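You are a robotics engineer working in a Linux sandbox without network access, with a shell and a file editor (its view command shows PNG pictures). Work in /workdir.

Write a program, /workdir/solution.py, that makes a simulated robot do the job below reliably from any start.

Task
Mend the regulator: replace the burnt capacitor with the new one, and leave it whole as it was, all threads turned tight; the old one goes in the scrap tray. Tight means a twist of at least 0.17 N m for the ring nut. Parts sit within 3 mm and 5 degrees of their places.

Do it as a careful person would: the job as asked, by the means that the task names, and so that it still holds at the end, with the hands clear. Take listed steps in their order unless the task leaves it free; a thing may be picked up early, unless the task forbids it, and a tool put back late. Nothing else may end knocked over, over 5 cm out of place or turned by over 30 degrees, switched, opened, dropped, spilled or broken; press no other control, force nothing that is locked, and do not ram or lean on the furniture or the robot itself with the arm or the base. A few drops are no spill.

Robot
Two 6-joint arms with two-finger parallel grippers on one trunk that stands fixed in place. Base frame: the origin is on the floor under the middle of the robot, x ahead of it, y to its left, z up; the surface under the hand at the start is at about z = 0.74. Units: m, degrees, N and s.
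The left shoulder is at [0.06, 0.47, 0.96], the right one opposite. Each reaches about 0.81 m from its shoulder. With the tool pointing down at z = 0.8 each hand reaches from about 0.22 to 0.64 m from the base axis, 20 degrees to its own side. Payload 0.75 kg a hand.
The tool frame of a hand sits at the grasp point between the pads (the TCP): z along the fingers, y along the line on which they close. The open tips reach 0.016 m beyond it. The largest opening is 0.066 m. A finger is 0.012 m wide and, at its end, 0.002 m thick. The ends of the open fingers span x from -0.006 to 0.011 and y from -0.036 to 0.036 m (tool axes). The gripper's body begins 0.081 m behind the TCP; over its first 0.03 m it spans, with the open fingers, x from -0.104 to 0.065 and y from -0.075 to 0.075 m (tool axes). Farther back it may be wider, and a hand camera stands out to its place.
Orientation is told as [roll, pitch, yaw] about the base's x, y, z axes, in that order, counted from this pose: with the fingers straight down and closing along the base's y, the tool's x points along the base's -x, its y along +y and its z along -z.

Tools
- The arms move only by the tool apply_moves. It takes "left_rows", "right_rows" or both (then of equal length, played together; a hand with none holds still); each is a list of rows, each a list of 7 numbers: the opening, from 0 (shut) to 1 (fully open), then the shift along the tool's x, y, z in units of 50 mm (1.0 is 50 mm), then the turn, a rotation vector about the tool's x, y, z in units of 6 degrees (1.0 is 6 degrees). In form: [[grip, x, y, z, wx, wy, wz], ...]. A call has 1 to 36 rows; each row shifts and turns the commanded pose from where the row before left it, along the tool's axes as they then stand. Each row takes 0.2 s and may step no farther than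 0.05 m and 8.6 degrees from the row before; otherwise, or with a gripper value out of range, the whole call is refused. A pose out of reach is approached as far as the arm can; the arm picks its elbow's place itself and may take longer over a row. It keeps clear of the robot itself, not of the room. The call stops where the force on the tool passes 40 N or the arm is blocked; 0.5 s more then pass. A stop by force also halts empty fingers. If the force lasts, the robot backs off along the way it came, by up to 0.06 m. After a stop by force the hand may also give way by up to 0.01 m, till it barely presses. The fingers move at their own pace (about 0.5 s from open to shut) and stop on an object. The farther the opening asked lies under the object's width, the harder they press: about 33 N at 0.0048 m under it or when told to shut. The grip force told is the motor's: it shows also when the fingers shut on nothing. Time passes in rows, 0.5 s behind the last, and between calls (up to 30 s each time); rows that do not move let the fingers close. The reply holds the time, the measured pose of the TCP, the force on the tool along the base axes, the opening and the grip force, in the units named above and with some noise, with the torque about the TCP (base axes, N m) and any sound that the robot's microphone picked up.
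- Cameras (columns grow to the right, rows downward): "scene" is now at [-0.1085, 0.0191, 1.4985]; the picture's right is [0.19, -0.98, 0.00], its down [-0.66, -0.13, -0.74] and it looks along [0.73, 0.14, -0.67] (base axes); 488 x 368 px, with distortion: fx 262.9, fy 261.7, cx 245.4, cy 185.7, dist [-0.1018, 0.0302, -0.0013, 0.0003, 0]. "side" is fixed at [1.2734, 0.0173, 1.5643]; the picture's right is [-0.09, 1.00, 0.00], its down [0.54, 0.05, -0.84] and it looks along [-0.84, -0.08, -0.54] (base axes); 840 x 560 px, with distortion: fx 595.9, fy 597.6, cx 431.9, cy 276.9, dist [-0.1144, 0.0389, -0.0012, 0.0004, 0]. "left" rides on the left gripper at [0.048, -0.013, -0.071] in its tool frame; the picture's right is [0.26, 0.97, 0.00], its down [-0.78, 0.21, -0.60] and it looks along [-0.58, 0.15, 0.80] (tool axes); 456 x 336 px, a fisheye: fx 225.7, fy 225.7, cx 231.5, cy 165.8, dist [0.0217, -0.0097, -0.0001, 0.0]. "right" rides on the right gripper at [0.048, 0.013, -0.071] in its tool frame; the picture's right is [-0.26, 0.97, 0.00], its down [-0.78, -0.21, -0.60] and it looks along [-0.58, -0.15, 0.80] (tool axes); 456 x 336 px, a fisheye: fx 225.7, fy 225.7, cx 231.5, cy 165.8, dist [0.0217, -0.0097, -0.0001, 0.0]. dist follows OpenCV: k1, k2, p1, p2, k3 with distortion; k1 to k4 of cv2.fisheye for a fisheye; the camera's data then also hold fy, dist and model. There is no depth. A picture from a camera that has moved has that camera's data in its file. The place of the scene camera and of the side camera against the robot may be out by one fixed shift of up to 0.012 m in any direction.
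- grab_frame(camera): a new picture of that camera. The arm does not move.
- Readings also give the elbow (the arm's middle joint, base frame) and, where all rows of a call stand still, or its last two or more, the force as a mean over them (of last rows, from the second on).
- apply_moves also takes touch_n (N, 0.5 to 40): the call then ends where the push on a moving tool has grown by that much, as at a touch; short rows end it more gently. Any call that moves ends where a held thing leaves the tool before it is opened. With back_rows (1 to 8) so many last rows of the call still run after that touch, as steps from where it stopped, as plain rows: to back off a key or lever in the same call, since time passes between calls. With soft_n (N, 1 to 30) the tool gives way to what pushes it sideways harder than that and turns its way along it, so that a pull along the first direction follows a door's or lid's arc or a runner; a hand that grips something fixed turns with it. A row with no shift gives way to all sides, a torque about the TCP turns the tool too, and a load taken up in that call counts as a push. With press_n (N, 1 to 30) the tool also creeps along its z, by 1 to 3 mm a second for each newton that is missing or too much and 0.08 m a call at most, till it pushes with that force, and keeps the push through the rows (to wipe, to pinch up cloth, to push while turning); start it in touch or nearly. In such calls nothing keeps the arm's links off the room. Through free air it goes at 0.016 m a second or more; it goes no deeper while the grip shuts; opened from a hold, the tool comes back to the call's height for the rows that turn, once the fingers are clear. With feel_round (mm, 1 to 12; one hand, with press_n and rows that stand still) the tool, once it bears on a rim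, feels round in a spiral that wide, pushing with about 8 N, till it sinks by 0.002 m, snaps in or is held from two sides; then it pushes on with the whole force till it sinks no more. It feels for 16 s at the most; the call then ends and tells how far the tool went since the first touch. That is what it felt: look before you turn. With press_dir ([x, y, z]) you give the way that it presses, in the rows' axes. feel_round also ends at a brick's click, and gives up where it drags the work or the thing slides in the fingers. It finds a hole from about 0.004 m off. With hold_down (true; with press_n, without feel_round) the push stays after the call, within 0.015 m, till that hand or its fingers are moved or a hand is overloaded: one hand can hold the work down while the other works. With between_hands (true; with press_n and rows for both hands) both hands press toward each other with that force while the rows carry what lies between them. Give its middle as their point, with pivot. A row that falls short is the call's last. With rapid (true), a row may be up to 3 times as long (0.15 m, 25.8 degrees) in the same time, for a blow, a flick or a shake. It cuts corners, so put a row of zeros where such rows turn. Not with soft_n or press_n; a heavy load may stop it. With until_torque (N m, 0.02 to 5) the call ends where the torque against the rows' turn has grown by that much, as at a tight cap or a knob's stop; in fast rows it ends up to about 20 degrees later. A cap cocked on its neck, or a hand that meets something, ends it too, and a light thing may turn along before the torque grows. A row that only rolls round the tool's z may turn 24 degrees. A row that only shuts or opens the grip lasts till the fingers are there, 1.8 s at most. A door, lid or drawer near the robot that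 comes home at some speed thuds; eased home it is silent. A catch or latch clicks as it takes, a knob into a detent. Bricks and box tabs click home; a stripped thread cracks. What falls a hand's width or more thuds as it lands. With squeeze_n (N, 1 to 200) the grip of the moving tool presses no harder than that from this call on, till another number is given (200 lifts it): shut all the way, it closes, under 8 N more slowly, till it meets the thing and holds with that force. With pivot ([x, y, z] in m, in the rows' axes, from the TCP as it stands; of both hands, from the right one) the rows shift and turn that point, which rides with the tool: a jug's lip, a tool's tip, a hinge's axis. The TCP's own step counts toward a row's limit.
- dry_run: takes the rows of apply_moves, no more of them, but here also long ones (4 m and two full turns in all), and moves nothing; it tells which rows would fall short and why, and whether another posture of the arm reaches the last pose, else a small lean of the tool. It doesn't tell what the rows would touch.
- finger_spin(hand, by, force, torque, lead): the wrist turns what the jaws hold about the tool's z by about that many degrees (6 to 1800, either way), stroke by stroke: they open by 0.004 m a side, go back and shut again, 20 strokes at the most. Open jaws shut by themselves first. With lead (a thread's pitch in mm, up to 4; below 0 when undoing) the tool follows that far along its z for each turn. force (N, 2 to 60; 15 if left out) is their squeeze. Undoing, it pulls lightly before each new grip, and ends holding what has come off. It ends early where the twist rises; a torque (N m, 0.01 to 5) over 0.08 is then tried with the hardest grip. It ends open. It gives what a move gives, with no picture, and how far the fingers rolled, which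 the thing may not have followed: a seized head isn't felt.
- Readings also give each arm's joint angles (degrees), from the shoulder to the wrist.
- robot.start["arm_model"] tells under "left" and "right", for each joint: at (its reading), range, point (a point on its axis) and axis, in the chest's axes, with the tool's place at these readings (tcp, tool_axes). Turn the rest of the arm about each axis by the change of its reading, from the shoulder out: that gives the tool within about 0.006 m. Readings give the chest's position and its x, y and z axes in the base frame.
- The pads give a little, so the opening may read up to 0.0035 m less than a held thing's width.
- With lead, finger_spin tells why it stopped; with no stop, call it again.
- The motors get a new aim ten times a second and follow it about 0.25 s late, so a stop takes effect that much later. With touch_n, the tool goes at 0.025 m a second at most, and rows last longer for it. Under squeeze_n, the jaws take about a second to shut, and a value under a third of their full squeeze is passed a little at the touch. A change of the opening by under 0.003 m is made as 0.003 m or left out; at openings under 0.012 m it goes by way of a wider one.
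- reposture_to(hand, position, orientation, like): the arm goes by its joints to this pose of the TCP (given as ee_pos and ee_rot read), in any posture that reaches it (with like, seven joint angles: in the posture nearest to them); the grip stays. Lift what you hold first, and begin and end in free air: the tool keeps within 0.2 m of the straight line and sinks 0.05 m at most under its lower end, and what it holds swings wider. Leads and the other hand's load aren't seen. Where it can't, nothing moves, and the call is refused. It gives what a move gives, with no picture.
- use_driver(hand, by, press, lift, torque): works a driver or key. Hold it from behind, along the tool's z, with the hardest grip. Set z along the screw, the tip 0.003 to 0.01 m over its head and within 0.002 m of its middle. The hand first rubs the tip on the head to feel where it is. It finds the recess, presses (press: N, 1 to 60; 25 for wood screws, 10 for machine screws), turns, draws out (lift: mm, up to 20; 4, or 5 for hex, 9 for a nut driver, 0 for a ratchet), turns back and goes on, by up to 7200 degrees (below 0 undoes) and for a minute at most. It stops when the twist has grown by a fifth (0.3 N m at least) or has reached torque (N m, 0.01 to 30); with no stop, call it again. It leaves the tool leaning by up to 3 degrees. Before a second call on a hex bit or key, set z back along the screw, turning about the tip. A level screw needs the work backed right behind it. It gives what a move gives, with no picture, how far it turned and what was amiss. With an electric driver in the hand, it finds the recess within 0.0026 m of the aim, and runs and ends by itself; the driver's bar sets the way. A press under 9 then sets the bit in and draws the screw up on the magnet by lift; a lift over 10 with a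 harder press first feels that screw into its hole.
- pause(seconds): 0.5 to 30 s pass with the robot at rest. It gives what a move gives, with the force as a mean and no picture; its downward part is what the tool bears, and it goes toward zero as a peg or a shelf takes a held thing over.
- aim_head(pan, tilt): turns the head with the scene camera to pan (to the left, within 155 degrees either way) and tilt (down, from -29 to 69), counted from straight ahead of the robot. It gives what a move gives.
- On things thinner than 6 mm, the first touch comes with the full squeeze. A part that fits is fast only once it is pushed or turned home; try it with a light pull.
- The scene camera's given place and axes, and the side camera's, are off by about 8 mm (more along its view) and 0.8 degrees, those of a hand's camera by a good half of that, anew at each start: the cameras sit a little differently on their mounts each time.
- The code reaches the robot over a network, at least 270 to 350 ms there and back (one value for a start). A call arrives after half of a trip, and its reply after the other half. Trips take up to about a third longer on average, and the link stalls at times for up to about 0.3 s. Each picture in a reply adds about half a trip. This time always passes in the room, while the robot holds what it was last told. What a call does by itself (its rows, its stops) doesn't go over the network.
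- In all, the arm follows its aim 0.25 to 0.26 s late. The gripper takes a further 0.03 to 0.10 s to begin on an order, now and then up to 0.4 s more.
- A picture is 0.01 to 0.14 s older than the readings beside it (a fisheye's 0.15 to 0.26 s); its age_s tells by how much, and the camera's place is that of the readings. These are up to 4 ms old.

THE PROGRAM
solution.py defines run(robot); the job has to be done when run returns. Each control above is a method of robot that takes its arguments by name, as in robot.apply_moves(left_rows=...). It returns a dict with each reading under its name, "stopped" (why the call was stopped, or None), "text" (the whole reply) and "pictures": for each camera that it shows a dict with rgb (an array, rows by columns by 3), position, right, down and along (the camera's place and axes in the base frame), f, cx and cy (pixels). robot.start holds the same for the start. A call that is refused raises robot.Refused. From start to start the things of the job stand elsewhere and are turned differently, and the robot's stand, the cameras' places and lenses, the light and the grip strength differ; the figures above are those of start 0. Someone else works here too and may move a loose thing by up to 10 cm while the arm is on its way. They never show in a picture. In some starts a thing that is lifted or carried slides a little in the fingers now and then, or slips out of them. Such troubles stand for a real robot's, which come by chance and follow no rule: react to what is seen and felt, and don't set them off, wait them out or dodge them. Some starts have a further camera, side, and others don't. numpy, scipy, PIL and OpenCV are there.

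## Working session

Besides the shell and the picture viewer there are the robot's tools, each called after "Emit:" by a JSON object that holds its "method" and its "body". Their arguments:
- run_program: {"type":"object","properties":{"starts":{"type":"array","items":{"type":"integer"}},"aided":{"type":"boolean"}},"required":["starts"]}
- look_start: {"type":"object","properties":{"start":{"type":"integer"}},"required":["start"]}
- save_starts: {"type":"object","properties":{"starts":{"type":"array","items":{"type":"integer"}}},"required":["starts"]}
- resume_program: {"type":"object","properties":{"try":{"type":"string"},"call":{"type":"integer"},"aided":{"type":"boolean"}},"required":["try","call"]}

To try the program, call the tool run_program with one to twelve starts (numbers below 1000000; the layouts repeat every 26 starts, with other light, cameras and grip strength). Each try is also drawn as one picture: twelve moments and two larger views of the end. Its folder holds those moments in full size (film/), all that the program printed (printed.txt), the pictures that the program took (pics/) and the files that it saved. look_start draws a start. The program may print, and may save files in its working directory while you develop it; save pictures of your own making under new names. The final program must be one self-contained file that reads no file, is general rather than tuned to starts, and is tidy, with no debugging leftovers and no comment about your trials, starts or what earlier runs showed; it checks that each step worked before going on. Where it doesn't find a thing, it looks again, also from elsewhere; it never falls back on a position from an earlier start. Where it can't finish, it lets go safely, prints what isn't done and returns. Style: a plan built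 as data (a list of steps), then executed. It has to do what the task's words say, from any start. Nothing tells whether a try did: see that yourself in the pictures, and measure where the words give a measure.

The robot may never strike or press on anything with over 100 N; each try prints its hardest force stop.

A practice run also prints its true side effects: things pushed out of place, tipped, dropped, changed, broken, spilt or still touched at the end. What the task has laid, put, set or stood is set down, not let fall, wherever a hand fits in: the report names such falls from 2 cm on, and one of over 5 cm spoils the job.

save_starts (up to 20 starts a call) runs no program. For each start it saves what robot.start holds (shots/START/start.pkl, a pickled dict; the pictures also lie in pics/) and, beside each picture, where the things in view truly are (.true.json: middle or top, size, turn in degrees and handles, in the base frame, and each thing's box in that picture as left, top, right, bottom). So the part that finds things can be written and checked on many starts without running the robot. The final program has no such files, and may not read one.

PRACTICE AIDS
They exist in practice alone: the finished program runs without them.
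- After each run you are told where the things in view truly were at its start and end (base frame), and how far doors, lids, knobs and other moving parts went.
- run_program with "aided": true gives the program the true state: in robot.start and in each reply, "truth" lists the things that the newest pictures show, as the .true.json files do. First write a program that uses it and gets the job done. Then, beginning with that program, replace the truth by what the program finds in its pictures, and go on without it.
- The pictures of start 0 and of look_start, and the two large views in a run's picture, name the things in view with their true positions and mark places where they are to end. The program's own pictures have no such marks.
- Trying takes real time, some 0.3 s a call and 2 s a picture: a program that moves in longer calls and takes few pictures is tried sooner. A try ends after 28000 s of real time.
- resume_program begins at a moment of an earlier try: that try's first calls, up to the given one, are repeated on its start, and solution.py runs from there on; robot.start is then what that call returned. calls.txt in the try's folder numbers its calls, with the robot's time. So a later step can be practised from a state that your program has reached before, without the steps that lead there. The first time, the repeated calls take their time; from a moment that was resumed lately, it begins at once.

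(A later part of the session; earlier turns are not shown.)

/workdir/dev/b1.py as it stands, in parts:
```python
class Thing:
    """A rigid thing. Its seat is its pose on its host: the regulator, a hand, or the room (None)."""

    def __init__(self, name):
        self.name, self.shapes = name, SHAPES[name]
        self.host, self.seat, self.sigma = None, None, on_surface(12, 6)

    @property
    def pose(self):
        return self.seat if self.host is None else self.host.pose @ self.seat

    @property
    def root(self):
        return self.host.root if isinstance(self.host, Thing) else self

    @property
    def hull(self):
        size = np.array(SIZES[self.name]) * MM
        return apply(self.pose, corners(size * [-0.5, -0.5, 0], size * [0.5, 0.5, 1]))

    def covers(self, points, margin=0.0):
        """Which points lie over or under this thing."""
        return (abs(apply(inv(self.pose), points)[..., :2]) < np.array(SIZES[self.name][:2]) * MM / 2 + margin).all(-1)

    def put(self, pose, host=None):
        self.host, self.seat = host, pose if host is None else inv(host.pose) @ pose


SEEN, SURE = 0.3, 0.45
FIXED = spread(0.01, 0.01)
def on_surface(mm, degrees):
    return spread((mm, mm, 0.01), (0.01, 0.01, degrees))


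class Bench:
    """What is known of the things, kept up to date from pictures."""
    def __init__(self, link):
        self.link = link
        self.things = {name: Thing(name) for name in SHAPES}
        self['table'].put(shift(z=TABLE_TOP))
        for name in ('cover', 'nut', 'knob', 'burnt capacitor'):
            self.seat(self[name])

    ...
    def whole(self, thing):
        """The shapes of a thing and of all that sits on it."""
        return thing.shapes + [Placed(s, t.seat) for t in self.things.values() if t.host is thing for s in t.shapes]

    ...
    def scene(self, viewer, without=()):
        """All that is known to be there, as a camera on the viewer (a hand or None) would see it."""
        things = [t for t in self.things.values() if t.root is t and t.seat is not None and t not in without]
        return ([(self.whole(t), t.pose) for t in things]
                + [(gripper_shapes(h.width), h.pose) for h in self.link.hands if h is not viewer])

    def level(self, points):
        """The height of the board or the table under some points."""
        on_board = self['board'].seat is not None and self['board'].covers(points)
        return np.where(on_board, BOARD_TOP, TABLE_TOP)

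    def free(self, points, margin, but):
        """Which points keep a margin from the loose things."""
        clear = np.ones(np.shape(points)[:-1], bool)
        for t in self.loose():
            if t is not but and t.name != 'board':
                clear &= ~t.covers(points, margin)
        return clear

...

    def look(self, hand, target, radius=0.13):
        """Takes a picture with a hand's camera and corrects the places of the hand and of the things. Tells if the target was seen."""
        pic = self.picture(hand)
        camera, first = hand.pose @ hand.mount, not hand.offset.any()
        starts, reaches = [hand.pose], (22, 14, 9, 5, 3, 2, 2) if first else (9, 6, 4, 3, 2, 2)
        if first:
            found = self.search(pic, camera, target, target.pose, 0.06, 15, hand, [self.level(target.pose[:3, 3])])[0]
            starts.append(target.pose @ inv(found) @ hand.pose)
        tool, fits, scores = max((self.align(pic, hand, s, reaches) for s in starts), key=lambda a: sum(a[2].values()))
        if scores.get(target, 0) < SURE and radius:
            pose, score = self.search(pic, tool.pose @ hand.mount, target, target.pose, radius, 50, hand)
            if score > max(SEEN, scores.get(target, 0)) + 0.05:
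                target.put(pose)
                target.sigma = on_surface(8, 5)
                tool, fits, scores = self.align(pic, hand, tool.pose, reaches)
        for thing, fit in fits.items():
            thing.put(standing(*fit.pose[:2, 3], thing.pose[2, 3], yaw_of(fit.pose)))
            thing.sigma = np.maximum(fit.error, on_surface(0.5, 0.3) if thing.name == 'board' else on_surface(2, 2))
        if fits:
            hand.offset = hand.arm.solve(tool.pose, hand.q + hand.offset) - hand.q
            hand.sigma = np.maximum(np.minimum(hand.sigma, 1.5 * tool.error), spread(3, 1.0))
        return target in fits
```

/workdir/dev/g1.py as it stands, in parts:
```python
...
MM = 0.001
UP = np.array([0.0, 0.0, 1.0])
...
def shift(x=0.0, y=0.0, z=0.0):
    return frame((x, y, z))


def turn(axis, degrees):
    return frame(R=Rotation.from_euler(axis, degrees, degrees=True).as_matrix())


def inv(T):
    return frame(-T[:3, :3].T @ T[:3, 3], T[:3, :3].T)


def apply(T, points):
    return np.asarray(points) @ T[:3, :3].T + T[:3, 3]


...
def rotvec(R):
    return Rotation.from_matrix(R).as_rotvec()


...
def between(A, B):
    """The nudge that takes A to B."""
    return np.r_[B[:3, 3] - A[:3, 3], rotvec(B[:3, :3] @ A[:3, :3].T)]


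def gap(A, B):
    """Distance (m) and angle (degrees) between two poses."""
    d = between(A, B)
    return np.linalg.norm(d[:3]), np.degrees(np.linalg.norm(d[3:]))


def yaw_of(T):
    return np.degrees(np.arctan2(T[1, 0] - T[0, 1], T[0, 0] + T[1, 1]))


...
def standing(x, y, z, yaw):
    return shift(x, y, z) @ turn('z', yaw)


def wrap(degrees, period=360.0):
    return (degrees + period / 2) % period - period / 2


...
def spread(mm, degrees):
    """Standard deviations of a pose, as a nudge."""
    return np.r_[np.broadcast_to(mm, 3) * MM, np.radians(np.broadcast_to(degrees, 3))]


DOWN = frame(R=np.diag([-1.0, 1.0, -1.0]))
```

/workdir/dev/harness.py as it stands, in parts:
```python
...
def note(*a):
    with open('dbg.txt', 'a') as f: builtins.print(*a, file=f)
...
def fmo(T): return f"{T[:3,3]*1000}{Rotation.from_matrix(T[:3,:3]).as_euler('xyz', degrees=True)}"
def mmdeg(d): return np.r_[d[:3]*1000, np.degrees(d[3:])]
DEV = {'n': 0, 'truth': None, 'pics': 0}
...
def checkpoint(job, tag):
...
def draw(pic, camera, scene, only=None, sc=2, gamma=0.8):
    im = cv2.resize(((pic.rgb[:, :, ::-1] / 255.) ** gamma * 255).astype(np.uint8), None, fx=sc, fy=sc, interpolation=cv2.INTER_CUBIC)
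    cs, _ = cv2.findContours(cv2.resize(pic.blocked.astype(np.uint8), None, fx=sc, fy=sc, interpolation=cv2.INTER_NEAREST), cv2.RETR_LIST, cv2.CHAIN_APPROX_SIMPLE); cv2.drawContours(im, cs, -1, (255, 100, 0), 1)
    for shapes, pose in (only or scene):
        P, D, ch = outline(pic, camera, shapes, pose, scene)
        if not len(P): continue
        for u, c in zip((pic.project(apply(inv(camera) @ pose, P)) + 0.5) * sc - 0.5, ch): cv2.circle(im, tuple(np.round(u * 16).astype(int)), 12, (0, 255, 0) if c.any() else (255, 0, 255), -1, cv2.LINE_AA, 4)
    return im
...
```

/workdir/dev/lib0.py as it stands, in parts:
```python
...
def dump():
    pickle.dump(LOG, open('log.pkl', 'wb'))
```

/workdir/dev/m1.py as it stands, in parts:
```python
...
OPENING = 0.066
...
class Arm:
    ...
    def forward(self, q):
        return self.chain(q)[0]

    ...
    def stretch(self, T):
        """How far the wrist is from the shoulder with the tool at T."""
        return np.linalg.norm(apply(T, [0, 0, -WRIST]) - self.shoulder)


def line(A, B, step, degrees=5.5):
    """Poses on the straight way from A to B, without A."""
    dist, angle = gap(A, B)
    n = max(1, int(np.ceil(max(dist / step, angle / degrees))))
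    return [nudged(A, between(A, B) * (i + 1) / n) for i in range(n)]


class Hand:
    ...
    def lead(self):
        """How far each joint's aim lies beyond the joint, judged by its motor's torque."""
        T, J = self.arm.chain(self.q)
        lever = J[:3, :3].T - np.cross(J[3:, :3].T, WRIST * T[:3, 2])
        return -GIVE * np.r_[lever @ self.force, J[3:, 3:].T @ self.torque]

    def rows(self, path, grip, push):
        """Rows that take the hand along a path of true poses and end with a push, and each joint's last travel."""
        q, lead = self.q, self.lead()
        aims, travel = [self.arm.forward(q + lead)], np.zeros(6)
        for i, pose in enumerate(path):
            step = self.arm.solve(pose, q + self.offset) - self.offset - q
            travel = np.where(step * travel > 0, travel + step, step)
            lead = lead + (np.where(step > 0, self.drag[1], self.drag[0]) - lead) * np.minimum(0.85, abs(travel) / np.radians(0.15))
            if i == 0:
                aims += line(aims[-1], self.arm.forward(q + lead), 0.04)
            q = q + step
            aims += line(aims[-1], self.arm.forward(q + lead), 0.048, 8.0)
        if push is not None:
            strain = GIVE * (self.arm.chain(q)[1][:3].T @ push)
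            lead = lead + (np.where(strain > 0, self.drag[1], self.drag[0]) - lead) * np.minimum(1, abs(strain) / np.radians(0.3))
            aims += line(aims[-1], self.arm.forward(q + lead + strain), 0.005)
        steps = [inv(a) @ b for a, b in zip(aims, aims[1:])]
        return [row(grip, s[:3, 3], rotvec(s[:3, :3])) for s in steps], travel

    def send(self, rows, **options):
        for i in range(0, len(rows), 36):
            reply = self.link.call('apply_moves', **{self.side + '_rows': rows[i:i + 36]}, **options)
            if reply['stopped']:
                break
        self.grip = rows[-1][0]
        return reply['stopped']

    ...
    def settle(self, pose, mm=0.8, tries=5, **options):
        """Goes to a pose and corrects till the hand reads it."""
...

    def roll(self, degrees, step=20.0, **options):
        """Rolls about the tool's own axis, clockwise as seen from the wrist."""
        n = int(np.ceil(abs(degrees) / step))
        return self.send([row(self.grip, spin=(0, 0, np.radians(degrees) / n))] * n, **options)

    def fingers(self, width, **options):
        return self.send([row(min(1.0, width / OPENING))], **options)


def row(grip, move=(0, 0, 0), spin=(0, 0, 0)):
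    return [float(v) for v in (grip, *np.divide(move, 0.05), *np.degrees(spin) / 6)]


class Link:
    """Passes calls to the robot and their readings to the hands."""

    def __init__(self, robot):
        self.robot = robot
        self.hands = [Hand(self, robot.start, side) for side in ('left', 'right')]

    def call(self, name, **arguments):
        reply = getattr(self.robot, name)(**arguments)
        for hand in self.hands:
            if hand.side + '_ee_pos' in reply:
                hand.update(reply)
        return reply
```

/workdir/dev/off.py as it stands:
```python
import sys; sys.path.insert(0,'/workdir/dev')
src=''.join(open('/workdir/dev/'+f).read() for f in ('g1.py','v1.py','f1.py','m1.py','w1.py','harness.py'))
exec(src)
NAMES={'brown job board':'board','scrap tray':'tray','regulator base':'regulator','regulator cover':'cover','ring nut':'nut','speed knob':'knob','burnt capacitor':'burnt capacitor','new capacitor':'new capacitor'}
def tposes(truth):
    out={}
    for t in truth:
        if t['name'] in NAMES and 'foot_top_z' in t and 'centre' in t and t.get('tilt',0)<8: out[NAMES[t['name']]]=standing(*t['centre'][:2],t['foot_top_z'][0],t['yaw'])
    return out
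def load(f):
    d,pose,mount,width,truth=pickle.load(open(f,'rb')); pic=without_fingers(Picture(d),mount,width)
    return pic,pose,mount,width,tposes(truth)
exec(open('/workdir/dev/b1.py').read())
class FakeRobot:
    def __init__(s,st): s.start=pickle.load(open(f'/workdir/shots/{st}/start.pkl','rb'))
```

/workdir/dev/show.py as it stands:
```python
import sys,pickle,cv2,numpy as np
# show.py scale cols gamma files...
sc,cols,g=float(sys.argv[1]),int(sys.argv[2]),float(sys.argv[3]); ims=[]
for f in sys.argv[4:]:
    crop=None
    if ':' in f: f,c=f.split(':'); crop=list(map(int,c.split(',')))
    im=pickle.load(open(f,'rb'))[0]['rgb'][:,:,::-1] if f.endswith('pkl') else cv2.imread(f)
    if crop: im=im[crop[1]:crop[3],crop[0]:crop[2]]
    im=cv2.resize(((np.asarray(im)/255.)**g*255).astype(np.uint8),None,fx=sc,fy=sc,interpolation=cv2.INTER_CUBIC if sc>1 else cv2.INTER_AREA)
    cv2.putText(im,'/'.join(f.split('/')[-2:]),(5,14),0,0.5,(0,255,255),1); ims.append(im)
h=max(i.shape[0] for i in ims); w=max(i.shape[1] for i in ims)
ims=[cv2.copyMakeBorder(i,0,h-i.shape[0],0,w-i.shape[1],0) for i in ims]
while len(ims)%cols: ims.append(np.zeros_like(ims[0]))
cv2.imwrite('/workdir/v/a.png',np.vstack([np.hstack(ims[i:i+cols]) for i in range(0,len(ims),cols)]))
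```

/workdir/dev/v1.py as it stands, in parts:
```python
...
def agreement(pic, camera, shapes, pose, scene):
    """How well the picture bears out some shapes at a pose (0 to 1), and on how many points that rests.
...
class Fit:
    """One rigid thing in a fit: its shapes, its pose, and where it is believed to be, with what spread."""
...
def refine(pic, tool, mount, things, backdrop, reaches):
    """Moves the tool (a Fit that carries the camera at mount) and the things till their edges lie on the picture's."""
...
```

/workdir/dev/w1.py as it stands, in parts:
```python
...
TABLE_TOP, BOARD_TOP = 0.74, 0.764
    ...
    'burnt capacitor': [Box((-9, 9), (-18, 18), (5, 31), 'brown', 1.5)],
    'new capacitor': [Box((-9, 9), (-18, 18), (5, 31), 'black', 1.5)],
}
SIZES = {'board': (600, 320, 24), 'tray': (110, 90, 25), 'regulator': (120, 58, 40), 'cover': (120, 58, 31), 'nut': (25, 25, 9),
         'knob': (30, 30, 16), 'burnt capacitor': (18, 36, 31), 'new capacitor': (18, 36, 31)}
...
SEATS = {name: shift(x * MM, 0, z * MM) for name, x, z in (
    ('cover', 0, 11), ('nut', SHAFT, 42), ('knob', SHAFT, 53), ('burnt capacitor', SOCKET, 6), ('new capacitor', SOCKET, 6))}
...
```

```bash
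cd /workdir; python3 - <<'E'
s=open('dev/m1.py').read()
s=s.replace('''    def roll(self''','''    def ease(self):
        """Takes the strain out of the joints, so that the hand doesn't jump when it lets go."""
        aim = self.arm.forward(self.q + self.lead())
        return self.send(steps([aim] + line(aim, self.arm.forward(self.q), 0.01), self.grip))

    def roll(self''')
s=s.replace('''        steps = [inv(a) @ b for a, b in zip(aims, aims[1:])]
        return [row(grip, s[:3, 3], rotvec(s[:3, :3])) for s in steps], travel
''','''        return steps(aims, grip), travel
''')
s=s.replace('''class Link:''','''def steps(aims, grip):
    return [row(grip, s[:3, 3], rotvec(s[:3, :3])) for s in (inv(a) @ b for a, b in zip(aims, aims[1:]))]


class Link:''')
open('dev/m1.py','w').write(s)
s=open('dev/b1.py').read()
s=s.replace('''    def look(self''','''    def check_grip(self, pic, hand):
        """Finds how the held thing sits in the fingers, where it may have slid or swung."""
        thing = self.held(hand)
        shapes, back = self.whole(thing), inv(hand.pose)
        backdrop = [(s, back @ pose) for s, pose in self.scene(hand, [thing])]
        fit = Fit(shapes, thing.seat, spread((1.5, 0.3, 1.5), (0.5, 2, 5 if thing.name == 'knob' else 0.5)))
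        refine(pic, Fit(None, np.eye(4), FIXED), hand.mount, [fit], backdrop, (8, 5, 3, 2, 2))
        score = agreement(pic, hand.mount, shapes, fit.pose, backdrop + [(shapes, fit.pose)])[0]
        if score >= SEEN:
            thing.seat = fit.pose
        return score

    def look(self''')
s=s.replace('''        camera, first = hand''','''        if self.held(hand):
            self.check_grip(pic, hand)
        camera, first = hand''')
open('dev/b1.py','w').write(s)
E
cat > dev/j1.py <<'E'


# ---------------------------------------------------------------- the job

TIP = 16 * MM
REACH = 0.565
PITCH, THREAD = 1.5 * MM, 9 * MM
WORK_SPOT = (0.315, -0.02)
ASIDE = {'knob': (0.295, -0.145), 'nut': (0.295, -0.195), 'cover': (0.295, -0.29)}
REST = {'left': standing(0.30, 0.38, 0.98, 45) @ DOWN, 'right': standing(0.30, -0.32, 0.98, -45) @ DOWN}


def grasp(height, yaw=0.0, tilt=0.0, x=0.0, pad=1.0):
    """A pose of the tool in a thing's axes: the point of the finger tips at pad (mm along the tool's x) lies
    at x and height (mm), and the tool leans back by tilt, with its camera on top."""
    return shift(x * MM, 0, height * MM) @ turn('z', yaw) @ turn('y', tilt) @ DOWN @ shift(-pad * MM, 0, -TIP)


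GRASPS = {'regulator': grasp(18, 180, 10, 3), 'knob': grasp(3.5), 'nut': grasp(2), 'cover': grasp(15),
          'burnt capacitor': grasp(22, 0, 35, pad=4), 'new capacitor': grasp(22, 0, 35, pad=4)}
HOLDS = {'knob': grasp(42, 180, 48, 2, -1), 'nut': grasp(42, 180, 48, -45, -1), 'burnt capacitor': grasp(14, 180, 48, -45, -1)}


def up(pose, mm):
    return shift(z=mm * MM) @ pose


class Trouble(Exception):
    """A step didn't work out."""


class Job:
    def __init__(self, robot):
        self.link = Link(robot)
        self.left, self.right = self.link.hands
        self.bench = Bench(self.link)
        self.regulator = self.bench['regulator']
        self.home = None

    # ---- moving and looking

    def check(self, hand, stopped=None):
        """Makes sure that a move wasn't stopped and that what was held still is."""
        thing = self.bench.held(hand)
        if thing and not self.fits(hand, thing):
            pose = thing.pose
            thing.put(standing(*pose[:2, 3], self.bench.level(pose[:3, 3]), yaw_of(pose)))
            raise Trouble(f'the {thing.name} slipped out of the fingers')
        if stopped:
            raise Trouble(f'the {hand.side} hand was stopped: {stopped}')

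    def fits(self, hand, thing):
        return -4.5 < hand.width / MM - SIZES[thing.name][1] < 2

    def travel(self, hand, pose, mm=None, **options):
        """Goes to a pose over the top of whatever stands on the way, and there corrects to within mm."""
        here, held, way = hand.pose, self.bench.held(hand), []
        if np.linalg.norm(pose[:2, 3] - here[:2, 3]) > 0.025:
            track = np.linspace(here[:3, 3], pose[:3, 3], 20)
            tops = [t.hull[:, 2].max() + (0.022 if t is self.regulator else 0) for t in self.bench.things.values()
                    if t.root.seat is not None and t.root.host is None and t.name != 'table' and t.covers(track, 0.07).any()]
            hang = max(TIP, here[2, 3] - held.hull[:, 2].min()) if held else TIP
            z = max(tops + [TABLE_TOP]) + hang + 0.015
            way = [shift(z=max(0, z - p[2, 3])) @ p for p in (here, pose)]
        self.check(hand, hand.move(*way, pose, **options))
        if mm and gap(hand.pose, pose)[0] > mm * MM:
            self.check(hand, hand.settle(pose, mm, **options))

    def rise(self, hand, mm, step=0.01):
        self.check(hand, hand.move(up(hand.pose, mm), step=step))

    def rest(self, hand):
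        if gap(hand.pose, REST[hand.side])[0] > 0.03:
            self.rise(hand, 25)
            self.travel(hand, REST[hand.side], grip=1.0)

    def sight(self, hand, thing, where, heights, grip=None):
        """Looks at a thing from some heights (mm) above the pose where() and follows it if it has been moved."""
        for _ in range(4):
            for height in heights:
                expected = where()
                self.travel(hand, up(expected, height), grip=grip)
                if not self.bench.look(hand, thing.root):
                    self.look_around(hand, thing.root, where)
                    break
                dist, angle = gap(expected, where())
                if dist > 0.015 or angle > 10:
                    break
            else:
                return
        raise Trouble(f'the {thing.name} could not be made out')

    def look_around(self, hand, thing, where):
        for x, y, height in ((0, 0, 110), (-0.05, 0.05, 150), (-0.05, -0.05, 150)):
            self.travel(hand, shift(x, y) @ up(where(), height))
            if self.bench.look(hand, thing, 0.2):
                return
        raise Trouble(f'the {thing.name} was not found')

    def spot(self, thing, wish):
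        """A free place on the table for a thing, as near as may be to the one wished."""
        moves = np.mgrid[-3:4, -8:9].reshape(2, -1).T * 0.01
        size = np.array(SIZES[thing.name]) * MM / 2
        ground = np.mgrid[-1:1:5j, -1:1:5j, 0:1].reshape(3, -1).T * size
        for move in sorted(moves, key=np.linalg.norm):
            pose = standing(*(wish + move), TABLE_TOP, -90)
            points = apply(pose, ground)
            if not self.bench['board'].covers(points, 0.018).any() and self.bench.free(points, 0.018, thing).all():
                return pose
        raise Trouble(f'there is no room for the {thing.name}')

    # ---- taking and leaving

    def reach(self, hand, thing, grip):
        """Brings the open fingers round a thing."""
        where = lambda: thing.pose @ grip
        top = (max(t.hull[:, 2].max() for t in self.bench.things.values() if t.root is thing.root) - where()[2, 3] + TIP) / MM
        self.sight(hand, thing, where, (top + 55, max(top, 15) + 8), grip=1.0)
        opening = min(1.0, (SIZES[thing.name][1] + 18) * MM / OPENING)
        if opening == 1.0:
            self.travel(hand, up(where(), top + 6), 1.2)
        self.travel(hand, where(), 1.2, step=0.01, grip=opening)

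    def take(self, hand, thing, grip):
        self.reach(hand, thing, grip)
        hand.fingers(0)
        if not self.fits(hand, thing):
            self.release(hand)
            raise Trouble(f'the fingers missed the {thing.name}')
        seat = inv(hand.pose) @ thing.pose
        seat[1, 3] = 0.0
        thing.host, thing.seat = hand, seat

    def release(self, hand, mm=30):
        hand.ease()
        hand.fingers(hand.width + 0.014)
        self.rise(hand, mm)

    def set_down(self, hand, thing, pose, mm=2.5):
        where = pose @ inv(thing.seat)
        self.travel(hand, up(where, 10), mm)
        self.check(hand, hand.move(up(where, -3), step=0.004))
        thing.put(standing(*thing.pose[:2, 3], pose[2, 3], yaw_of(thing.pose)))
        thing.sigma = on_surface(3, 3)
        self.release(hand)

    def steady(self, hold):
        """The left hand pins the regulator to the table with the tips of its shut fingers."""
        hand, where = self.left, lambda: self.regulator.pose @ hold
        self.rise(hand, 15)
        if hand.grip:
            self.sight(hand, self.regulator, where, (45,))
        self.travel(hand, up(where(), 15), grip=0.0)
        self.travel(hand, up(where(), 5), 1.5, step=0.005)
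        self.check(hand, hand.move(where(), push=-10 * UP))

    # ---- the steps

    def survey(self):
        for hand in (self.right, self.left):
            self.rest(hand)
        bench = self.bench
        for pan, tilt in ((12, 50), (0, 44), (25, 56)):
            self.link.call('aim_head', pan=pan, tilt=tilt)
            pic = bench.picture(None)
            for name, radius, swing in (('board', 0.3, 20), ('regulator', 0.33, 180), ('tray', 0.33, 90), ('new capacitor', 0.33, 90)):
                board = bench['board']
                if bench[name].seat is None and (name == 'board' or board.seat is not None):
                    around = standing(0.55, 0.1, 0, -90) if name == 'board' else board.pose
                    pose, score = bench.search(pic, pic.told, bench[name], around, radius, swing, None, [TABLE_TOP if name == 'board' else BOARD_TOP])
                    if score > SURE:
                        bench[name].put(pose)
            missing = [t.name for t in bench.things.values() if t.seat is None]
            if not missing:
                return
        raise Trouble('not found: ' + ', '.join(missing))

    def bring(self):
        hand, thing = self.left, self.regulator
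        self.take(hand, thing, GRASPS['regulator'])
        self.home = self.home or (standing(*thing.pose[:2, 3], BOARD_TOP, yaw_of(thing.pose)), hand.offset)
        self.rise(hand, 15)
        self.set_down(hand, thing, self.spot(thing, WORK_SPOT))

    def pull(self, part):
        hand = self.right
        self.steady(HOLDS[part.name])
        self.take(hand, part, GRASPS[part.name])
        self.rise(hand, 28, step=0.002)

    def unscrew(self, nut):
        hand, where = self.right, lambda: nut.pose @ GRASPS['nut']
        self.steady(HOLDS['nut'])
        self.reach(hand, nut, GRASPS['nut'])
        for stroke in range(14):
            hand.fingers(0)
            if not self.fits(hand, nut):
                raise Trouble('the fingers missed the nut')
            self.check(hand, hand.roll(-180))
            nut.seat = up(SEATS['nut'], min(THREAD, (stroke + 1) * PITCH / 2) / MM)
            hand.fingers(0.036)
            self.check(hand, hand.roll(180))
            if stroke % 3 == 1:
                self.bench.look(hand, self.regulator, 0)
            self.travel(hand, where())
        hand.fingers(0)
        nut.put(nut.pose, hand)
        nut.seat[1, 3] = 0.0
        self.rise(hand, 24, step=0.004)

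    def remove(self, name):
        part, hand = self.bench[name], self.right
        if name == 'nut':
            self.unscrew(part)
        elif name == 'cover':
            self.rest(self.left)
            self.take(hand, part, GRASPS[name])
            self.rise(hand, 62, step=0.006)
        else:
            self.pull(part)
        if name in ASIDE:
            self.bench.look(hand, self.regulator)
            self.set_down(hand, part, self.spot(part, ASIDE[name]))
        else:
            self.scrap(part)

    def scrap(self, part):
        hand, tray = self.right, self.bench['tray']

        def place():
            toward = tray.pose[:3, 3] - hand.arm.shoulder
            return standing(*tray.pose[:2, 3], tray.pose[2, 3] + 4 * MM, np.degrees(np.arctan2(-toward[1], -toward[0])))

        self.sight(hand, tray, lambda: place() @ inv(part.seat), (60,))
        self.set_down(hand, part, place())
        part.seat = None

    def fetch(self, part):
        hand, grip = self.right, GRASPS[part.name]
        if part.name == 'new capacitor':
            part.put(part.pose @ turn('z', wrap(yaw_of(part.pose) + 90, 180) - 90 - yaw_of(part.pose)))
            if hand.arm.stretch(part.pose @ grip) > self.left.arm.stretch(part.pose @ turn('z', 180) @ grip):
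                hand, grip = self.left, turn('z', 180) @ grip
            self.rest(self.left if hand is self.right else self.right)
        self.take(hand, part, grip)
        self.rise(hand, 20, step=0.005)
        return hand


PLAN = [
    ('survey',), ('bring',), ('remove', 'knob'), ('remove', 'nut'), ('remove', 'cover'), ('remove', 'burnt capacitor'),
]
E
python3 - <<'E'
s=open('/workdir/dev/harness.py').read()
s+='''
NAMES={'brown job board':'board','scrap tray':'tray','regulator base':'regulator','regulator cover':'cover','ring nut':'nut','speed knob':'knob','burnt capacitor':'burnt capacitor','new capacitor':'new capacitor'}
def tposes(truth):
    return {NAMES[t['name']]:(standing(*t['centre'][:2],t['foot_top_z'][0],t['yaw']),t.get('tilt',0)) for t in truth or [] if t['name'] in NAMES and 'foot_top_z' in t and 'centre' in t}
def truthline():
    tp=tposes(DEV['truth'])
    out=[]
    for n,(p,t) in tp.items():
        if n in('board','tray'): continue
        if 'regulator' in tp and n in SEATS and gap(p,tp['regulator'][0]@SEATS[n])[0]<.06:
            d=inv(tp['regulator'][0]@SEATS[n])@p; out.append(f"{n[:5]} seat{np.round(d[:3,3]*1e3).astype(int)} y{yaw_of(d):.0f} t{t}")
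        else: out.append(f"{n[:5]} {np.round(p[:3,3]*1e3).astype(int)} y{yaw_of(p):.0f} t{t}")
    return ' | '.join(out)
if 'Bench' in globals():
    _look,_align,_grip,_picture,_search=Bench.look,Bench.align,Bench.check_grip,Bench.picture,Bench.search
    def picture(self,hand):
        DEV['pic']=pic=_picture(self,hand)
        if DEV['truth']: note('     T:',truthline())
        return pic
    def align(self,*a):
        r=_align(self,*a); DEV['scores']={t.name[:5]:round(s,2) for t,s in r[2].items()}; return r
    def search(self,pic,camera,thing,*a):
        r=_search(self,pic,camera,thing,*a); note('     search',thing.name,fmo(r[0]),round(r[1],2)); return r
    def check_grip(self,pic,hand):
        t=self.held(hand); b=t.seat; r=_grip(self,pic,hand); note('     grip',t.name,round(r,2),'moved',mmdeg(between(b,t.seat)),'seat',t.seat[:3,3]*1e3); return r
    def look(self,hand,target,*a):
        import copy as _c
        before={n:(t.host.name if isinstance(t.host,Thing) else t.host.side if t.host else None,t.seat,t.sigma) for n,t in self.things.items()}
        hs=[(h.q,h.offset,h.sigma,h.width,h.mount) for h in self.link.hands]; was=inv(target.pose)@hand.pose
        r=_look(self,hand,target,*a); pic=DEV.pop('pic')
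        tp=tposes(DEV['truth'])
        note('     look',hand.side,target.name,r,DEV['scores'],'off',mmdeg(between(hand.read,hand.pose)),'rel',mmdeg(between(was,inv(target.pose)@hand.pose)),'err',mmdeg(between(tp[target.name][0],target.pose))[[0,1,5]] if target.name in tp else '')
        cv2.imwrite(f"l_{DEV['n']:03d}.jpg",draw(pic,hand.pose@hand.mount,self.scene(hand)))
        pickle.dump((pic.data,hand.side,target.name,a,before,hs,DEV['truth']),open(f"k_{DEV['n']:03d}.pkl",'wb'))
        return r
    Bench.look,Bench.align,Bench.check_grip,Bench.picture,Bench.search=look,align,check_grip,picture,search
def peek(job,camera):
    job.link.call('grab_frame',camera=camera); note('     T:',truthline())
def play(job,plan):
    for name,*args in plan:
        note('=====',name,args); getattr(job,name)(*args); DEV.pop('pic',None); checkpoint(job,name+''.join(a[:4] for a in args))
'''
open('/workdir/dev/harness.py','w').write(s)
s=open('/workdir/dev/off.py').read()
open('/workdir/dev/off.py','w').write('''import sys; sys.path.insert(0,'/workdir/dev')
exec(''.join(open('/workdir/dev/'+f).read() for f in ('g1.py','v1.py','f1.py','m1.py','w1.py','b1.py','j1.py','harness.py')))
Bench.look,Bench.align,Bench.check_grip,Bench.picture,Bench.search=_look,_align,_grip,_picture,_search
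class FakeRobot:
    def __init__(s,st): s.start=pickle.load(open(f'/workdir/shots/{st}/start.pkl','rb'))
''')
E
echo 'cd /workdir/dev; cat g1.py v1.py f1.py m1.py w1.py b1.py j1.py harness.py "$@" > ../solution.py' > dev/mk.sh
cat > dev/x1.py <<'E'
def run(robot):
    j=Job(robot); play(j,PLAN)
    h=j.fetch(j.bench['new capacitor']); DEV.pop('pic',None); checkpoint(j,'fetched')
E
sh dev/mk.sh x1.py
```

```text
(no output)
```

Emit:
{"method": "run_program", "body": {"starts": [0], "aided": true}}

```text
start 0: the program crashed; ended at 419 s after 210 calls; force stops 0; side effects: regulator base was pushed out of place; regulator base is still touched; picture: runs/020_start0/film.png
truly, at the start (base frame, m): regulator cover middle [0.442, 0.215, 0.79], turned -90.0 degrees; new capacitor middle [0.427, 0.075, 0.781], turned -90.0 degrees; ring nut middle [0.442, 0.185, 0.81], turned -90.0 degrees; speed knob middle [0.442, 0.185, 0.825], turned -90.0 degrees; scrap tray top [0.442, -0.02, 0.768], turned -90.0 degrees; scrap tray middle [0.442, -0.02, 0.776], turned -90.0 degrees; regulator base middle [0.442, 0.215, 0.795], turned -90.0 degrees; brown job board middle [0.527, 0.215, 0.755], turned -90.0 degrees
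truly, at the end (base frame, m): regulator cover middle [0.291, -0.299, 0.755], turned -89.0 degrees; new capacitor middle [0.427, 0.074, 0.782], turned -90.0 degrees; ring nut middle [0.289, -0.196, 0.744], turned -99.0 degrees; speed knob middle [0.295, -0.139, 0.748], turned -94.0 degrees; burnt capacitor middle [0.434, -0.031, 0.777], turned -91.0 degrees; scrap tray top [0.442, -0.02, 0.768], turned -90.0 degrees; regulator base middle [0.423, 0.024, 0.825], turned -87.0 degrees; scrap tray middle [0.442, -0.02, 0.776], turned -90.0 degrees; brown job board middle [0.527, 0.215, 0.755], turned -90.0 degrees; leaflet middle [0.797, 0.215, 0.873], turned -90.0 degrees
Traceback (most recent call last):
  File "solution.py", line 1177, in run
    h=j.fetch(j.bench['new capacitor']); DEV.pop('pic',None); checkpoint(j,'fetched')
  File "solution.py", line 1072, in fetch
    self.take(hand, part, grip)
    ~~~~~~~~~^^^^^^^^^^^^^^^^^^
  File "solution.py", line 952, in take
    self.reach(hand, thing, grip)
    ~~~~~~~~~~^^^^^^^^^^^^^^^^^^^
  File "solution.py", line 945, in reach
    self.sight(hand, thing, where, (top + 55, max(top, 15) + 8), grip=1.0)
    ~~~~~~~~~~^^^^^^^^^^^^^^^^^^^^^^^^^^^^^^^^^^^^^^^^^^^^^^^^^^^^^^^^^^^^
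  File "solution.py", line 918, in sight
    raise Trouble(f'the {thing.name} could not be made out')
<run_path>.Trouble: the new capacitor could not be made out
```

```bash
cd /workdir; cat > dev/f.sh <<'E'
grep -v -E "grab_f|^#.*g[0-9]+ *$" $1 | cut -c1-${2:-250}
E
sh dev/f.sh runs/020_start0/dbg.txt; cat runs/020_start0/printed.txt | tail
```

```text
===== survey []
#5 aim_he t=13.1 pan=12 tilt=50  
     T: cover seat[0 0 0] y0 t0 | new c [427  75 766] y-90 t0 | nut seat[0 0 0] y0 t0 | knob seat[0 0 0] y0 t0 | regul [442 215 764] y-90 t0
     search board [540.4 207.2 740. ][  0.    0.  -90.2] 0.67
     search regulator [457.2 209.  764. ][  0.    0.  -89.9] 0.72
     search tray [456.8 -26.4 764. ][  0.    0.  -90.5] 0.75
     search new capacitor [440.1  68.4 766. ][  0.    0.  -87.7] 0.84
== checkpoint 6 survey
===== bring []
     T: cover seat[0 0 0] y0 t0 | new c [427  75 766] y-90 t0 | nut seat[0 0 0] y0 t0 | knob seat[0 0 0] y0 t0 | regul [442 215 764] y-90 t0
     search regulator [438.8 219.2 764. ][  0.    0.  -89.2] 0.83
     look left regulator True {'board': 0.6, 'regul': 0.88} off [ 5.9 -4.2  0.3 -0.9 -2.3 -0.5] rel [ 8.7 13.7  0.3  2.3 -0.9 -0.6] err [ 7.3 -1.6  0.2]
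     T: cover seat[0 0 0] y0 t0 | new c [427  75 766] y-90 t0 | nut seat[0 0 0] y0 t0 | knob seat[0 0 0] y0 t0 | regul [442 215 764] y-90 t0
     look left regulator True {'board': 0.76, 'regul': 0.88} off [ 6.3 -4.4 -0.5 -0.8 -2.1 -0.6] rel [ 0.5  0.3 -0.4 -0.2  0.   0. ] err [ 7.4 -1.6  0.2]
== checkpoint 25 bring
===== remove ['knob']
     T: cover seat[0 0 0] y0 t0 | new c [427  75 766] y-90 t0 | nut seat[0 0 0] y0 t0 | knob seat[0 0 0] y0 t0 | regul [309 -20 740] y-90 t0
     look left regulator True {'board': 0.59, 'tray': 0.39, 'regul': 0.58} off [ 5.1 -0.2 -2.8  0.4 -2.1  0.3] rel [ 1.1 -1.   0.3  0.1 -0.4 -0.3] err [ 7.1 -0.7 -0.2]
     T: cover seat[0 0 0] y0 t0 | new c [427  75 766] y-90 t0 | nut seat[0 0 0] y0 t0 | knob seat[0 0 0] y0 t0 | regul [309 -20 740] y-90 t0
     search regulator [306.9 -13.9 740. ][  0.    0.  -86.6] 0.42
     search regulator [315.9 -22.5 740. ][  0.    0.  -93.2] 0.37
     look right regulator True {'board': 0.46, 'tray': 0.57, 'regul': 0.38} off [ 4.4 -9.3  1.6  0.4 -1.  -4. ] rel [ 7.7  6.2  1.6  1.   0.4 -2.9] err [ 6.  -2.2 -1.3]
     T: cover seat[0 0 0] y0 t0 | new c [427  75 766] y-90 t0 | nut seat[0 0 0] y0 t0 | knob seat[0 0 0] y0 t0 | regul [309 -20 740] y-90 t0
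     search regulator [314.7 -22.8 740. ][  0.    0.  -90.6] 0.34
     look right regulator True {'board': 0.79, 'tray': 0.46, 'regul': 0.33} off [ 6.  -8.3  3.1  0.3 -0.  -3.6] rel [-1.7  2.3  0.9 -1.  -0.1  1.6] err [ 5.8 -2.9 -2.5]
#44 apply_ t=97.0 R18 [302.1 -44.9 847.8][  0.1   1.  -89.8] F[ 1.7  2.8 -7.6] T[ 24 -18   1] w29.0 g33   ['heard: pop']
     T: cover seat[0 0 0] y0 t0 | new c [427  75 766] y-90 t0 | nut seat[0 0 0] y0 t0 | knob seat[-11 -15  30] y3 t1 | regul [312 -19 740] y-88 t0
     grip knob 0.49 moved [-0.2 -0.1 -0.1  0.   1.6 -8.2] seat [ 1.  -0.1 24.5]
     look right regulator True {'board': 0.77, 'tray': 0.44, 'regul': 0.47} off [ 4.7 -8.   3.5  0.3  0.1 -3.4] rel [-0.1 -4.2  0.5 -0.1 -0.  -0.2] err [ 5.3 -3.9 -4.1]
== checkpoint 51 removeknob
===== remove ['nut']
     T: cover seat[0 0 0] y0 t0 | new c [427  75 766] y-90 t0 | nut seat[0 0 0] y0 t0 | knob [ 295 -139  740] y-94 t0 | regul [312 -19 740] y-88 t0
     look right regulator True {'board': 0.64, 'tray': 0.49, 'regul': 0.46, 'knob': 0.43} off [ 5.6 -7.7  0.4 -1.3  0.2 -3.9] rel [-0.4 -0.5 -3.  -0.2 -1.6 -3.5] err [ 5.4 -3.8 -1.2]
     T: cover seat[0 0 0] y0 t0 | new c [427  75 766] y-90 t0 | nut seat[0 0 0] y0 t0 | knob [ 295 -139  740] y-94 t0 | regul [312 -19 740] y-88 t0
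     look right regulator True {'board': 0.76, 'tray': 0.36, 'regul': 0.48, 'knob': 0.49} off [ 6.3 -7.2  0.5 -1.9  0.5 -3.8] rel [-0.3  0.8  0.3 -0.3 -0.6  0.1] err [ 5.5 -3.7 -1.3]
     T: cover seat[0 1 0] y0 t0 | new c [427  75 766] y-90 t0 | nut seat[0 1 1] y-1 t0 | knob [ 295 -139  740] y-94 t0 | regul [312 -20 740] y-88 t0
     look right regulator True {'board': 0.79, 'tray': 0.39, 'regul': 0.47, 'knob': 0.46} off [ 6.5 -7.2  0.3 -2.   0.6 -4. ] rel [-0.3 -0.1  0.1  0.  -0.1 -0.2] err [ 5.9 -3.2 -1.3]
     T: cover seat[0 0 0] y0 t0 | new c [427  75 766] y-90 t0 | nut seat[0 0 4] y177 t0 | knob [ 295 -139  740] y-94 t0 | regul [312 -22 740] y-88 t0
     look right regulator True {'board': 0.81, 'tray': 0.43, 'regul': 0.51, 'knob': 0.52} off [ 6.9 -6.4  0.7 -2.1  1.  -4. ] rel [-1.5  0.5  0.4 -0.4 -0.1  0.2] err [ 5.8 -1.9 -1.6]
     T: cover seat[0 0 0] y0 t0 | new c [427  75 766] y-90 t0 | nut seat[0 0 6] y-5 t0 | knob [ 295 -139  740] y-94 t0 | regul [312 -22 740] y-89 t0
     look right regulator True {'board': 0.83, 'tray': 0.46, 'regul': 0.53, 'knob': 0.55} off [ 7.4 -6.3  0.7 -2.2  1.4 -3.9] rel [-0.3  0.8  0.1 -0.5 -0.1  0.3] err [ 5.6 -2.3 -0.8]
     T: cover seat[0 0 0] y0 t0 | new c [427  75 766] y-90 t0 | nut seat[0 0 8] y170 t0 | knob [ 295 -139  740] y-94 t0 | regul [312 -23 740] y-89 t0
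     look right regulator True {'board': 0.87, 'tray': 0.54, 'regul': 0.54, 'knob': 0.53} off [ 7.6 -5.9  1.  -2.3  1.6 -3.8] rel [-1.1 -0.   0.2 -0.2 -0.1 -0.2] err [ 5.8 -2.  -0.5]
     T: cover seat[0 0 0] y0 t0 | new c [427  75 766] y-90 t0 | nut seat[0 0 9] y-10 t0 | knob [ 295 -139  740] y-94 t0 | regul [312 -25 740] y-89 t0
     look right regulator True {'board': 0.91, 'tray': 0.56, 'regul': 0.49, 'knob': 0.52} off [ 7.6 -5.   1.2 -2.5  1.9 -3.9] rel [-1.8 -0.1  0.3 -0.3 -0.1  0.1] err [ 5.9 -0.9 -0.7]
     T: cover seat[0 0 0] y0 t0 | new c [427  75 766] y-90 t0 | nut seat[-4  3 41] y-9 t2 | knob [ 295 -139  740] y-94 t0 | regul [311 -25 740] y-90 t0
     grip nut 0.67 moved [-0.9 -0.   0.7 -0.  -0.   0. ] seat [ 1.9 -0.  16.5]
     search regulator [317.2 -11.1 740. ][  0.    0.  -90.5] 0.33
     look right regulator True {'board': 0.78, 'tray': 0.5, 'regul': 0.45, 'knob': 0.46} off [ 8.3 -5.1  0.5 -2.7  1.9 -3.9] rel [ 0.1  1.8 -1.1  0.  -0.3  0.6] err [ 6.1 -0.6 -0.3]
== checkpoint 148 removenut
===== remove ['cover']
     T: cover seat[0 0 0] y0 t0 | new c [427  75 766] y-90 t0 | nut [ 289 -196  740] y-99 t0 | knob [ 295 -139  740] y-94 t0 | regul [311 -25 740] y-90 t0
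     look right regulator True {'board': 0.77, 'tray': 0.35, 'regul': 0.54, 'nut': 0.39, 'knob': 0.55} off [ 7.7 -5.4 -0.6 -2.   0.7 -3.6] rel [-1.9 -0.2 -1.2  1.2  0.8  0.2] err [ 5.9 -1.7 -0.2]
     T: cover seat[0 0 0] y0 t0 | new c [427  75 766] y-90 t0 | nut [ 289 -196  740] y-99 t0 | knob [ 295 -139  740] y-94 t0 | regul [311 -25 740] y-90 t0
     search regulator [316.8 -27.  740. ][  0.    0.  -90.3] 0.41
     look right regulator True {'board': 0.77, 'regul': 0.41, 'nut': 0.61, 'knob': 0.52} off [ 7.9 -5.9 -0.4 -2.   0.9 -3.6] rel [ 0.4  0.5  0.5 -0.3  0.1 -0. ] err [ 5.8 -2.  -0.3]
     T: cover [312 -22 819] y-89 t1 | new c [427  75 766] y-90 t0 | nut [ 289 -196  740] y-99 t0 | knob [ 295 -139  740] y-94 t0 | regul [312 -22 740] y-89 t0
     grip cover 0.41 moved [ 0.6  0.  -1.1  0.  -0.8  0.2] seat [ 0.6  0.  31.6]
     search regulator [350.7 -32.8 740. ][  0.    0.  -91.7] 0.28
     look right regulator False {'board': 0.8, 'tray': 0.36} off [ 7.8 -5.7  0.1 -1.8  0.8 -3.5] rel [-0.4 -0.2  0.2  0.2  0.1  0.1] err [ 4.8 -5.  -1.3]
== checkpoint 169 removecove
===== remove ['burnt capacitor']
     T: cover [ 291 -299  740] y-89 t0 | new c [427  75 766] y-90 t0 | nut [ 289 -196  740] y-99 t0 | knob [ 295 -139  740] y-94 t0 | burnt seat[0 0 0] y0 t0 | regul [312 -22 740] y-89 t0
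     look left regulator True {'board': 0.69, 'regul': 0.49, 'knob': 0.78} off [ 3.2 -1.3 -2.9  1.4 -1.9 -0.2] rel [ 3.9 -1.4  1.  -0.1  0.5 -0.8] err [ 5.2 -3.2 -0.8]
     T: cover [ 291 -299  740] y-89 t0 | new c [427  75 766] y-90 t0 | nut [ 289 -196  740] y-99 t0 | knob [ 295 -139  740] y-94 t0 | burnt seat[0 0 0] y0 t0 | regul [312 -22 740] y-89 t0
     look right regulator True {'board': 0.65, 'tray': 0.73, 'regul': 0.55, 'nut': 0.49, 'knob': 0.32} off [ 5.8 -2.6  0.3 -0.7  2.9 -2.2] rel [ 4.7  1.3  0.6  0.2 -0.4 -0.6] err [ 5.3 -2.  -0.9]
     T: cover [ 291 -299  740] y-89 t0 | new c [427  75 766] y-90 t0 | nut [ 289 -196  740] y-99 t0 | knob [ 295 -139  740] y-94 t0 | burnt seat[0 0 0] y0 t0 | regul [312 -22 740] y-89 t0
     look right regulator True {'board': 0.69, 'tray': 0.39, 'regul': 0.57, 'knob': 0.43} off [ 5.3 -2.3  0.4 -0.1  2.8 -2. ] rel [ 1.5  0.6 -0.3  0.2 -0.  -0.2] err [ 4.9 -1.9 -0.8]
#186 apply_ t=372.1 R18 [315.3 -14.3 807.1][  0.1  34.6 -89.8] F[-1.   0.3 -7.5] T[ 10 -22 -26] w34.7 g33   ['heard: pop']
     T: cover [ 291 -299  740] y-89 t0 | new c [427  75 766] y-90 t0 | nut [ 289 -196  740] y-99 t0 | knob [ 295 -139  740] y-94 t0 | burnt [435 -15 825] y-129 t1 | regul [309 -27 740] y-90 t0
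     grip burnt capacitor 0.86 moved [-0.7 -0.   0.7 -0.  -0.2 -0. ] seat [-8.6 -0.  33.9]
     look right tray True {'board': 0.46, 'tray': 0.91, 'regul': 0.44, 'knob': 0.45, 'new c': 0.7} off [ 8.  -7.6 -2.1  0.7  2.6 -3. ] rel [-1.2 -2.5 -0.2 -0.6  1.2  0.1] err [ 5.8 -2.7 -0.5]
#190 apply_ t=379.6 R4 [442.8 -33.5 809.9][  -0.8   34.8 -130.9] F[-1.2 -3.1 -5.1] T[ 30 -15  -7] w34.7 g33   ['right hand out of reach, approached as far as the arm can: row 2 (row 2: joint 6 at its end (1 is at the shoulder); short by 0.009 m and 2
#192 apply_ t=382.5 R4 [441.3 -35.9 808.3][  -0.7   34.5 -130.8] F[ 4.2  6.2 -5.3] T[-11   1   6] w34.7 g33   ['right hand out of reach, approached as far as the arm can: row 2 (row 2: joint 6 at its end (1 is at the shoulder); short by 0.007 m and 2
#194 apply_ t=385.3 R4 [443.4 -33.9 811.5][  -0.3   34.9 -130.7] F[ 7.5  5.4 -6.8] T[ 30 -15  -2] w34.7 g33   ['right hand out of reach, approached as far as the arm can: row 2 (row 2: joint 6 at its end (1 is at the shoulder); short by 0.007 m and 2
== checkpoint 198 removeburn
     T: cover [ 291 -299  740] y-89 t0 | new c [427  75 766] y-90 t0 | nut [ 289 -196  740] y-99 t0 | knob [ 295 -139  740] y-94 t0 | burnt [434 -31 768] y50 t90 | regul [427  24 817] y-90 t13
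     search new capacitor [400.6  51.9 766. ][  0.   0. -63.] 0.38
     look left new capacitor True {'board': 0.53, 'knob': 0.83, 'new c': 0.38} off [ 6.4 -3.3  2.5  0.1 -2.2 -0.3] rel [ -2.1  44.3   2.   -0.4  -0.1 -29.1] err [-25.6 -22.6  27.6]
     T: cover [ 291 -299  740] y-89 t0 | new c [427  75 766] y-90 t0 | nut [ 289 -196  740] y-99 t0 | knob [ 295 -139  740] y-94 t0 | burnt [434 -31 768] y50 t90 | regul [417  14 814] y-61 t14
     search new capacitor [422.6  52.1 766. ][  0.    0.  -68.8] 0.35
     look left new capacitor True {'board': 0.43, 'tray': 0.37, 'nut': 0.82, 'knob': 0.77, 'new c': 0.37} off [ 4.3 -3.9  7.5 -0.4 -2.4 -0.8] rel [-10.6 -20.8   1.8   0.2   0.1   3.7] err [ -4.5 -22.4  23.8]
     T: cover [ 291 -299  740] y-89 t0 | new c [427  75 766] y-90 t0 | nut [ 289 -196  740] y-99 t0 | knob [ 295 -139  740] y-94 t0 | burnt [434 -31 768] y50 t90 | regul [439   6 810] y-64 t14
     search new capacitor [433.5  74.6 766. ][  0.    0.  -88.8] 0.64
     look left new capacitor True {'board': 0.61, 'tray': 0.32, 'nut': 0.76, 'knob': 0.78, 'new c': 0.63} off [ 5.4 -3.1  6.8 -0.2 -2.3 -0.5] rel [ 23.  -15.4  -0.2  -0.1  -0.1  23.9] err [ 7.1 -0.5 -0. ]
     T: cover [ 291 -299  740] y-89 t0 | new c seat[-30   2 -50] y-2 t0 | nut [ 289 -196  740] y-99 t0 | knob [ 295 -139  740] y-94 t0 | burnt [434 -31 768] y50 t90 | regul [427  23 810] y-88 t15
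     search new capacitor [428.5  72.6 766. ][  0.    0.  -88.9] 0.4
     look left new capacitor True {'board': 0.68, 'knob': 0.81, 'new c': 0.38} off [ 6.7 -1.4  3.9 -0.1 -2.3 -0.3] rel [-2.   6.9 -0.3 -0.1 -0.3 -1.2] err [ 1.4 -2.7  1.2]
     T: cover [ 291 -299  740] y-89 t0 | new c seat[-28   7 -29] y-3 t3 | nut [ 289 -196  740] y-99 t0 | knob [ 295 -139  740] y-94 t0 | burnt [434 -31 768] y-92 t90 | regul [423  24 789] y-87 t4
     search new capacitor [440.1  60.2 766. ][  0.   0. -88.] 0.46
     look left new capacitor True {'board': 0.66, 'knob': 0.8, 'new c': 0.45} off [ 7.3 -1.3  5.   0.6 -2.3 -0.4] rel [-12.2 -11.    1.4   0.1   0.6  -0.9] err [ 13.6 -13.4   2. ]
    ~~~~~~~~~^^^^^^^^^^^^^^^^^^
  File "solution.py", line 952, in take
    self.reach(hand, thing, grip)
    ~~~~~~~~~~^^^^^^^^^^^^^^^^^^^
  File "solution.py", line 945, in reach
    self.sight(hand, thing, where, (top + 55, max(top, 15) + 8), grip=1.0)
    ~~~~~~~~~~^^^^^^^^^^^^^^^^^^^^^^^^^^^^^^^^^^^^^^^^^^^^^^^^^^^^^^^^^^^^
  File "solution.py", line 918, in sight
    raise Trouble(f'the {thing.name} could not be made out')
<run_path>.Trouble: the new capacitor could not be made out
```

```bash
cd /workdir; ls runs/020_start0/l_*; cd runs/020_start0; python3 ../../dev/show.py 0.7 3 1 l_028.jpg l_036.jpg l_038.jpg l_045.jpg l_058.jpg l_060.jpg l_141.jpg l_153.jpg l_161.jpg 2>&1 | tail -1
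```

```text
runs/020_start0/l_008.jpg
runs/020_start0/l_010.jpg
runs/020_start0/l_028.jpg
runs/020_start0/l_034.jpg
runs/020_start0/l_036.jpg
runs/020_start0/l_045.jpg
runs/020_start0/l_057.jpg
runs/020_start0/l_059.jpg
runs/020_start0/l_075.jpg
runs/020_start0/l_091.jpg
runs/020_start0/l_107.jpg
runs/020_start0/l_123.jpg
runs/020_start0/l_139.jpg
runs/020_start0/l_143.jpg
runs/020_start0/l_152.jpg
runs/020_start0/l_154.jpg
runs/020_start0/l_164.jpg
runs/020_start0/l_172.jpg
runs/020_start0/l_179.jpg
runs/020_start0/l_181.jpg
runs/020_start0/l_188.jpg
runs/020_start0/l_202.jpg
runs/020_start0/l_204.jpg
runs/020_start0/l_206.jpg
runs/020_start0/l_208.jpg
runs/020_start0/l_210.jpg
TypeError: unsupported operand type(s) for /: 'NoneType' and 'float'
```

```bash
cd /workdir/runs/020_start0; python3 ../../dev/show.py 0.7 3 1 l_028.jpg l_034.jpg l_036.jpg l_045.jpg l_059.jpg l_139.jpg l_143.jpg l_154.jpg l_164.jpg
```

```text
(no output)
```

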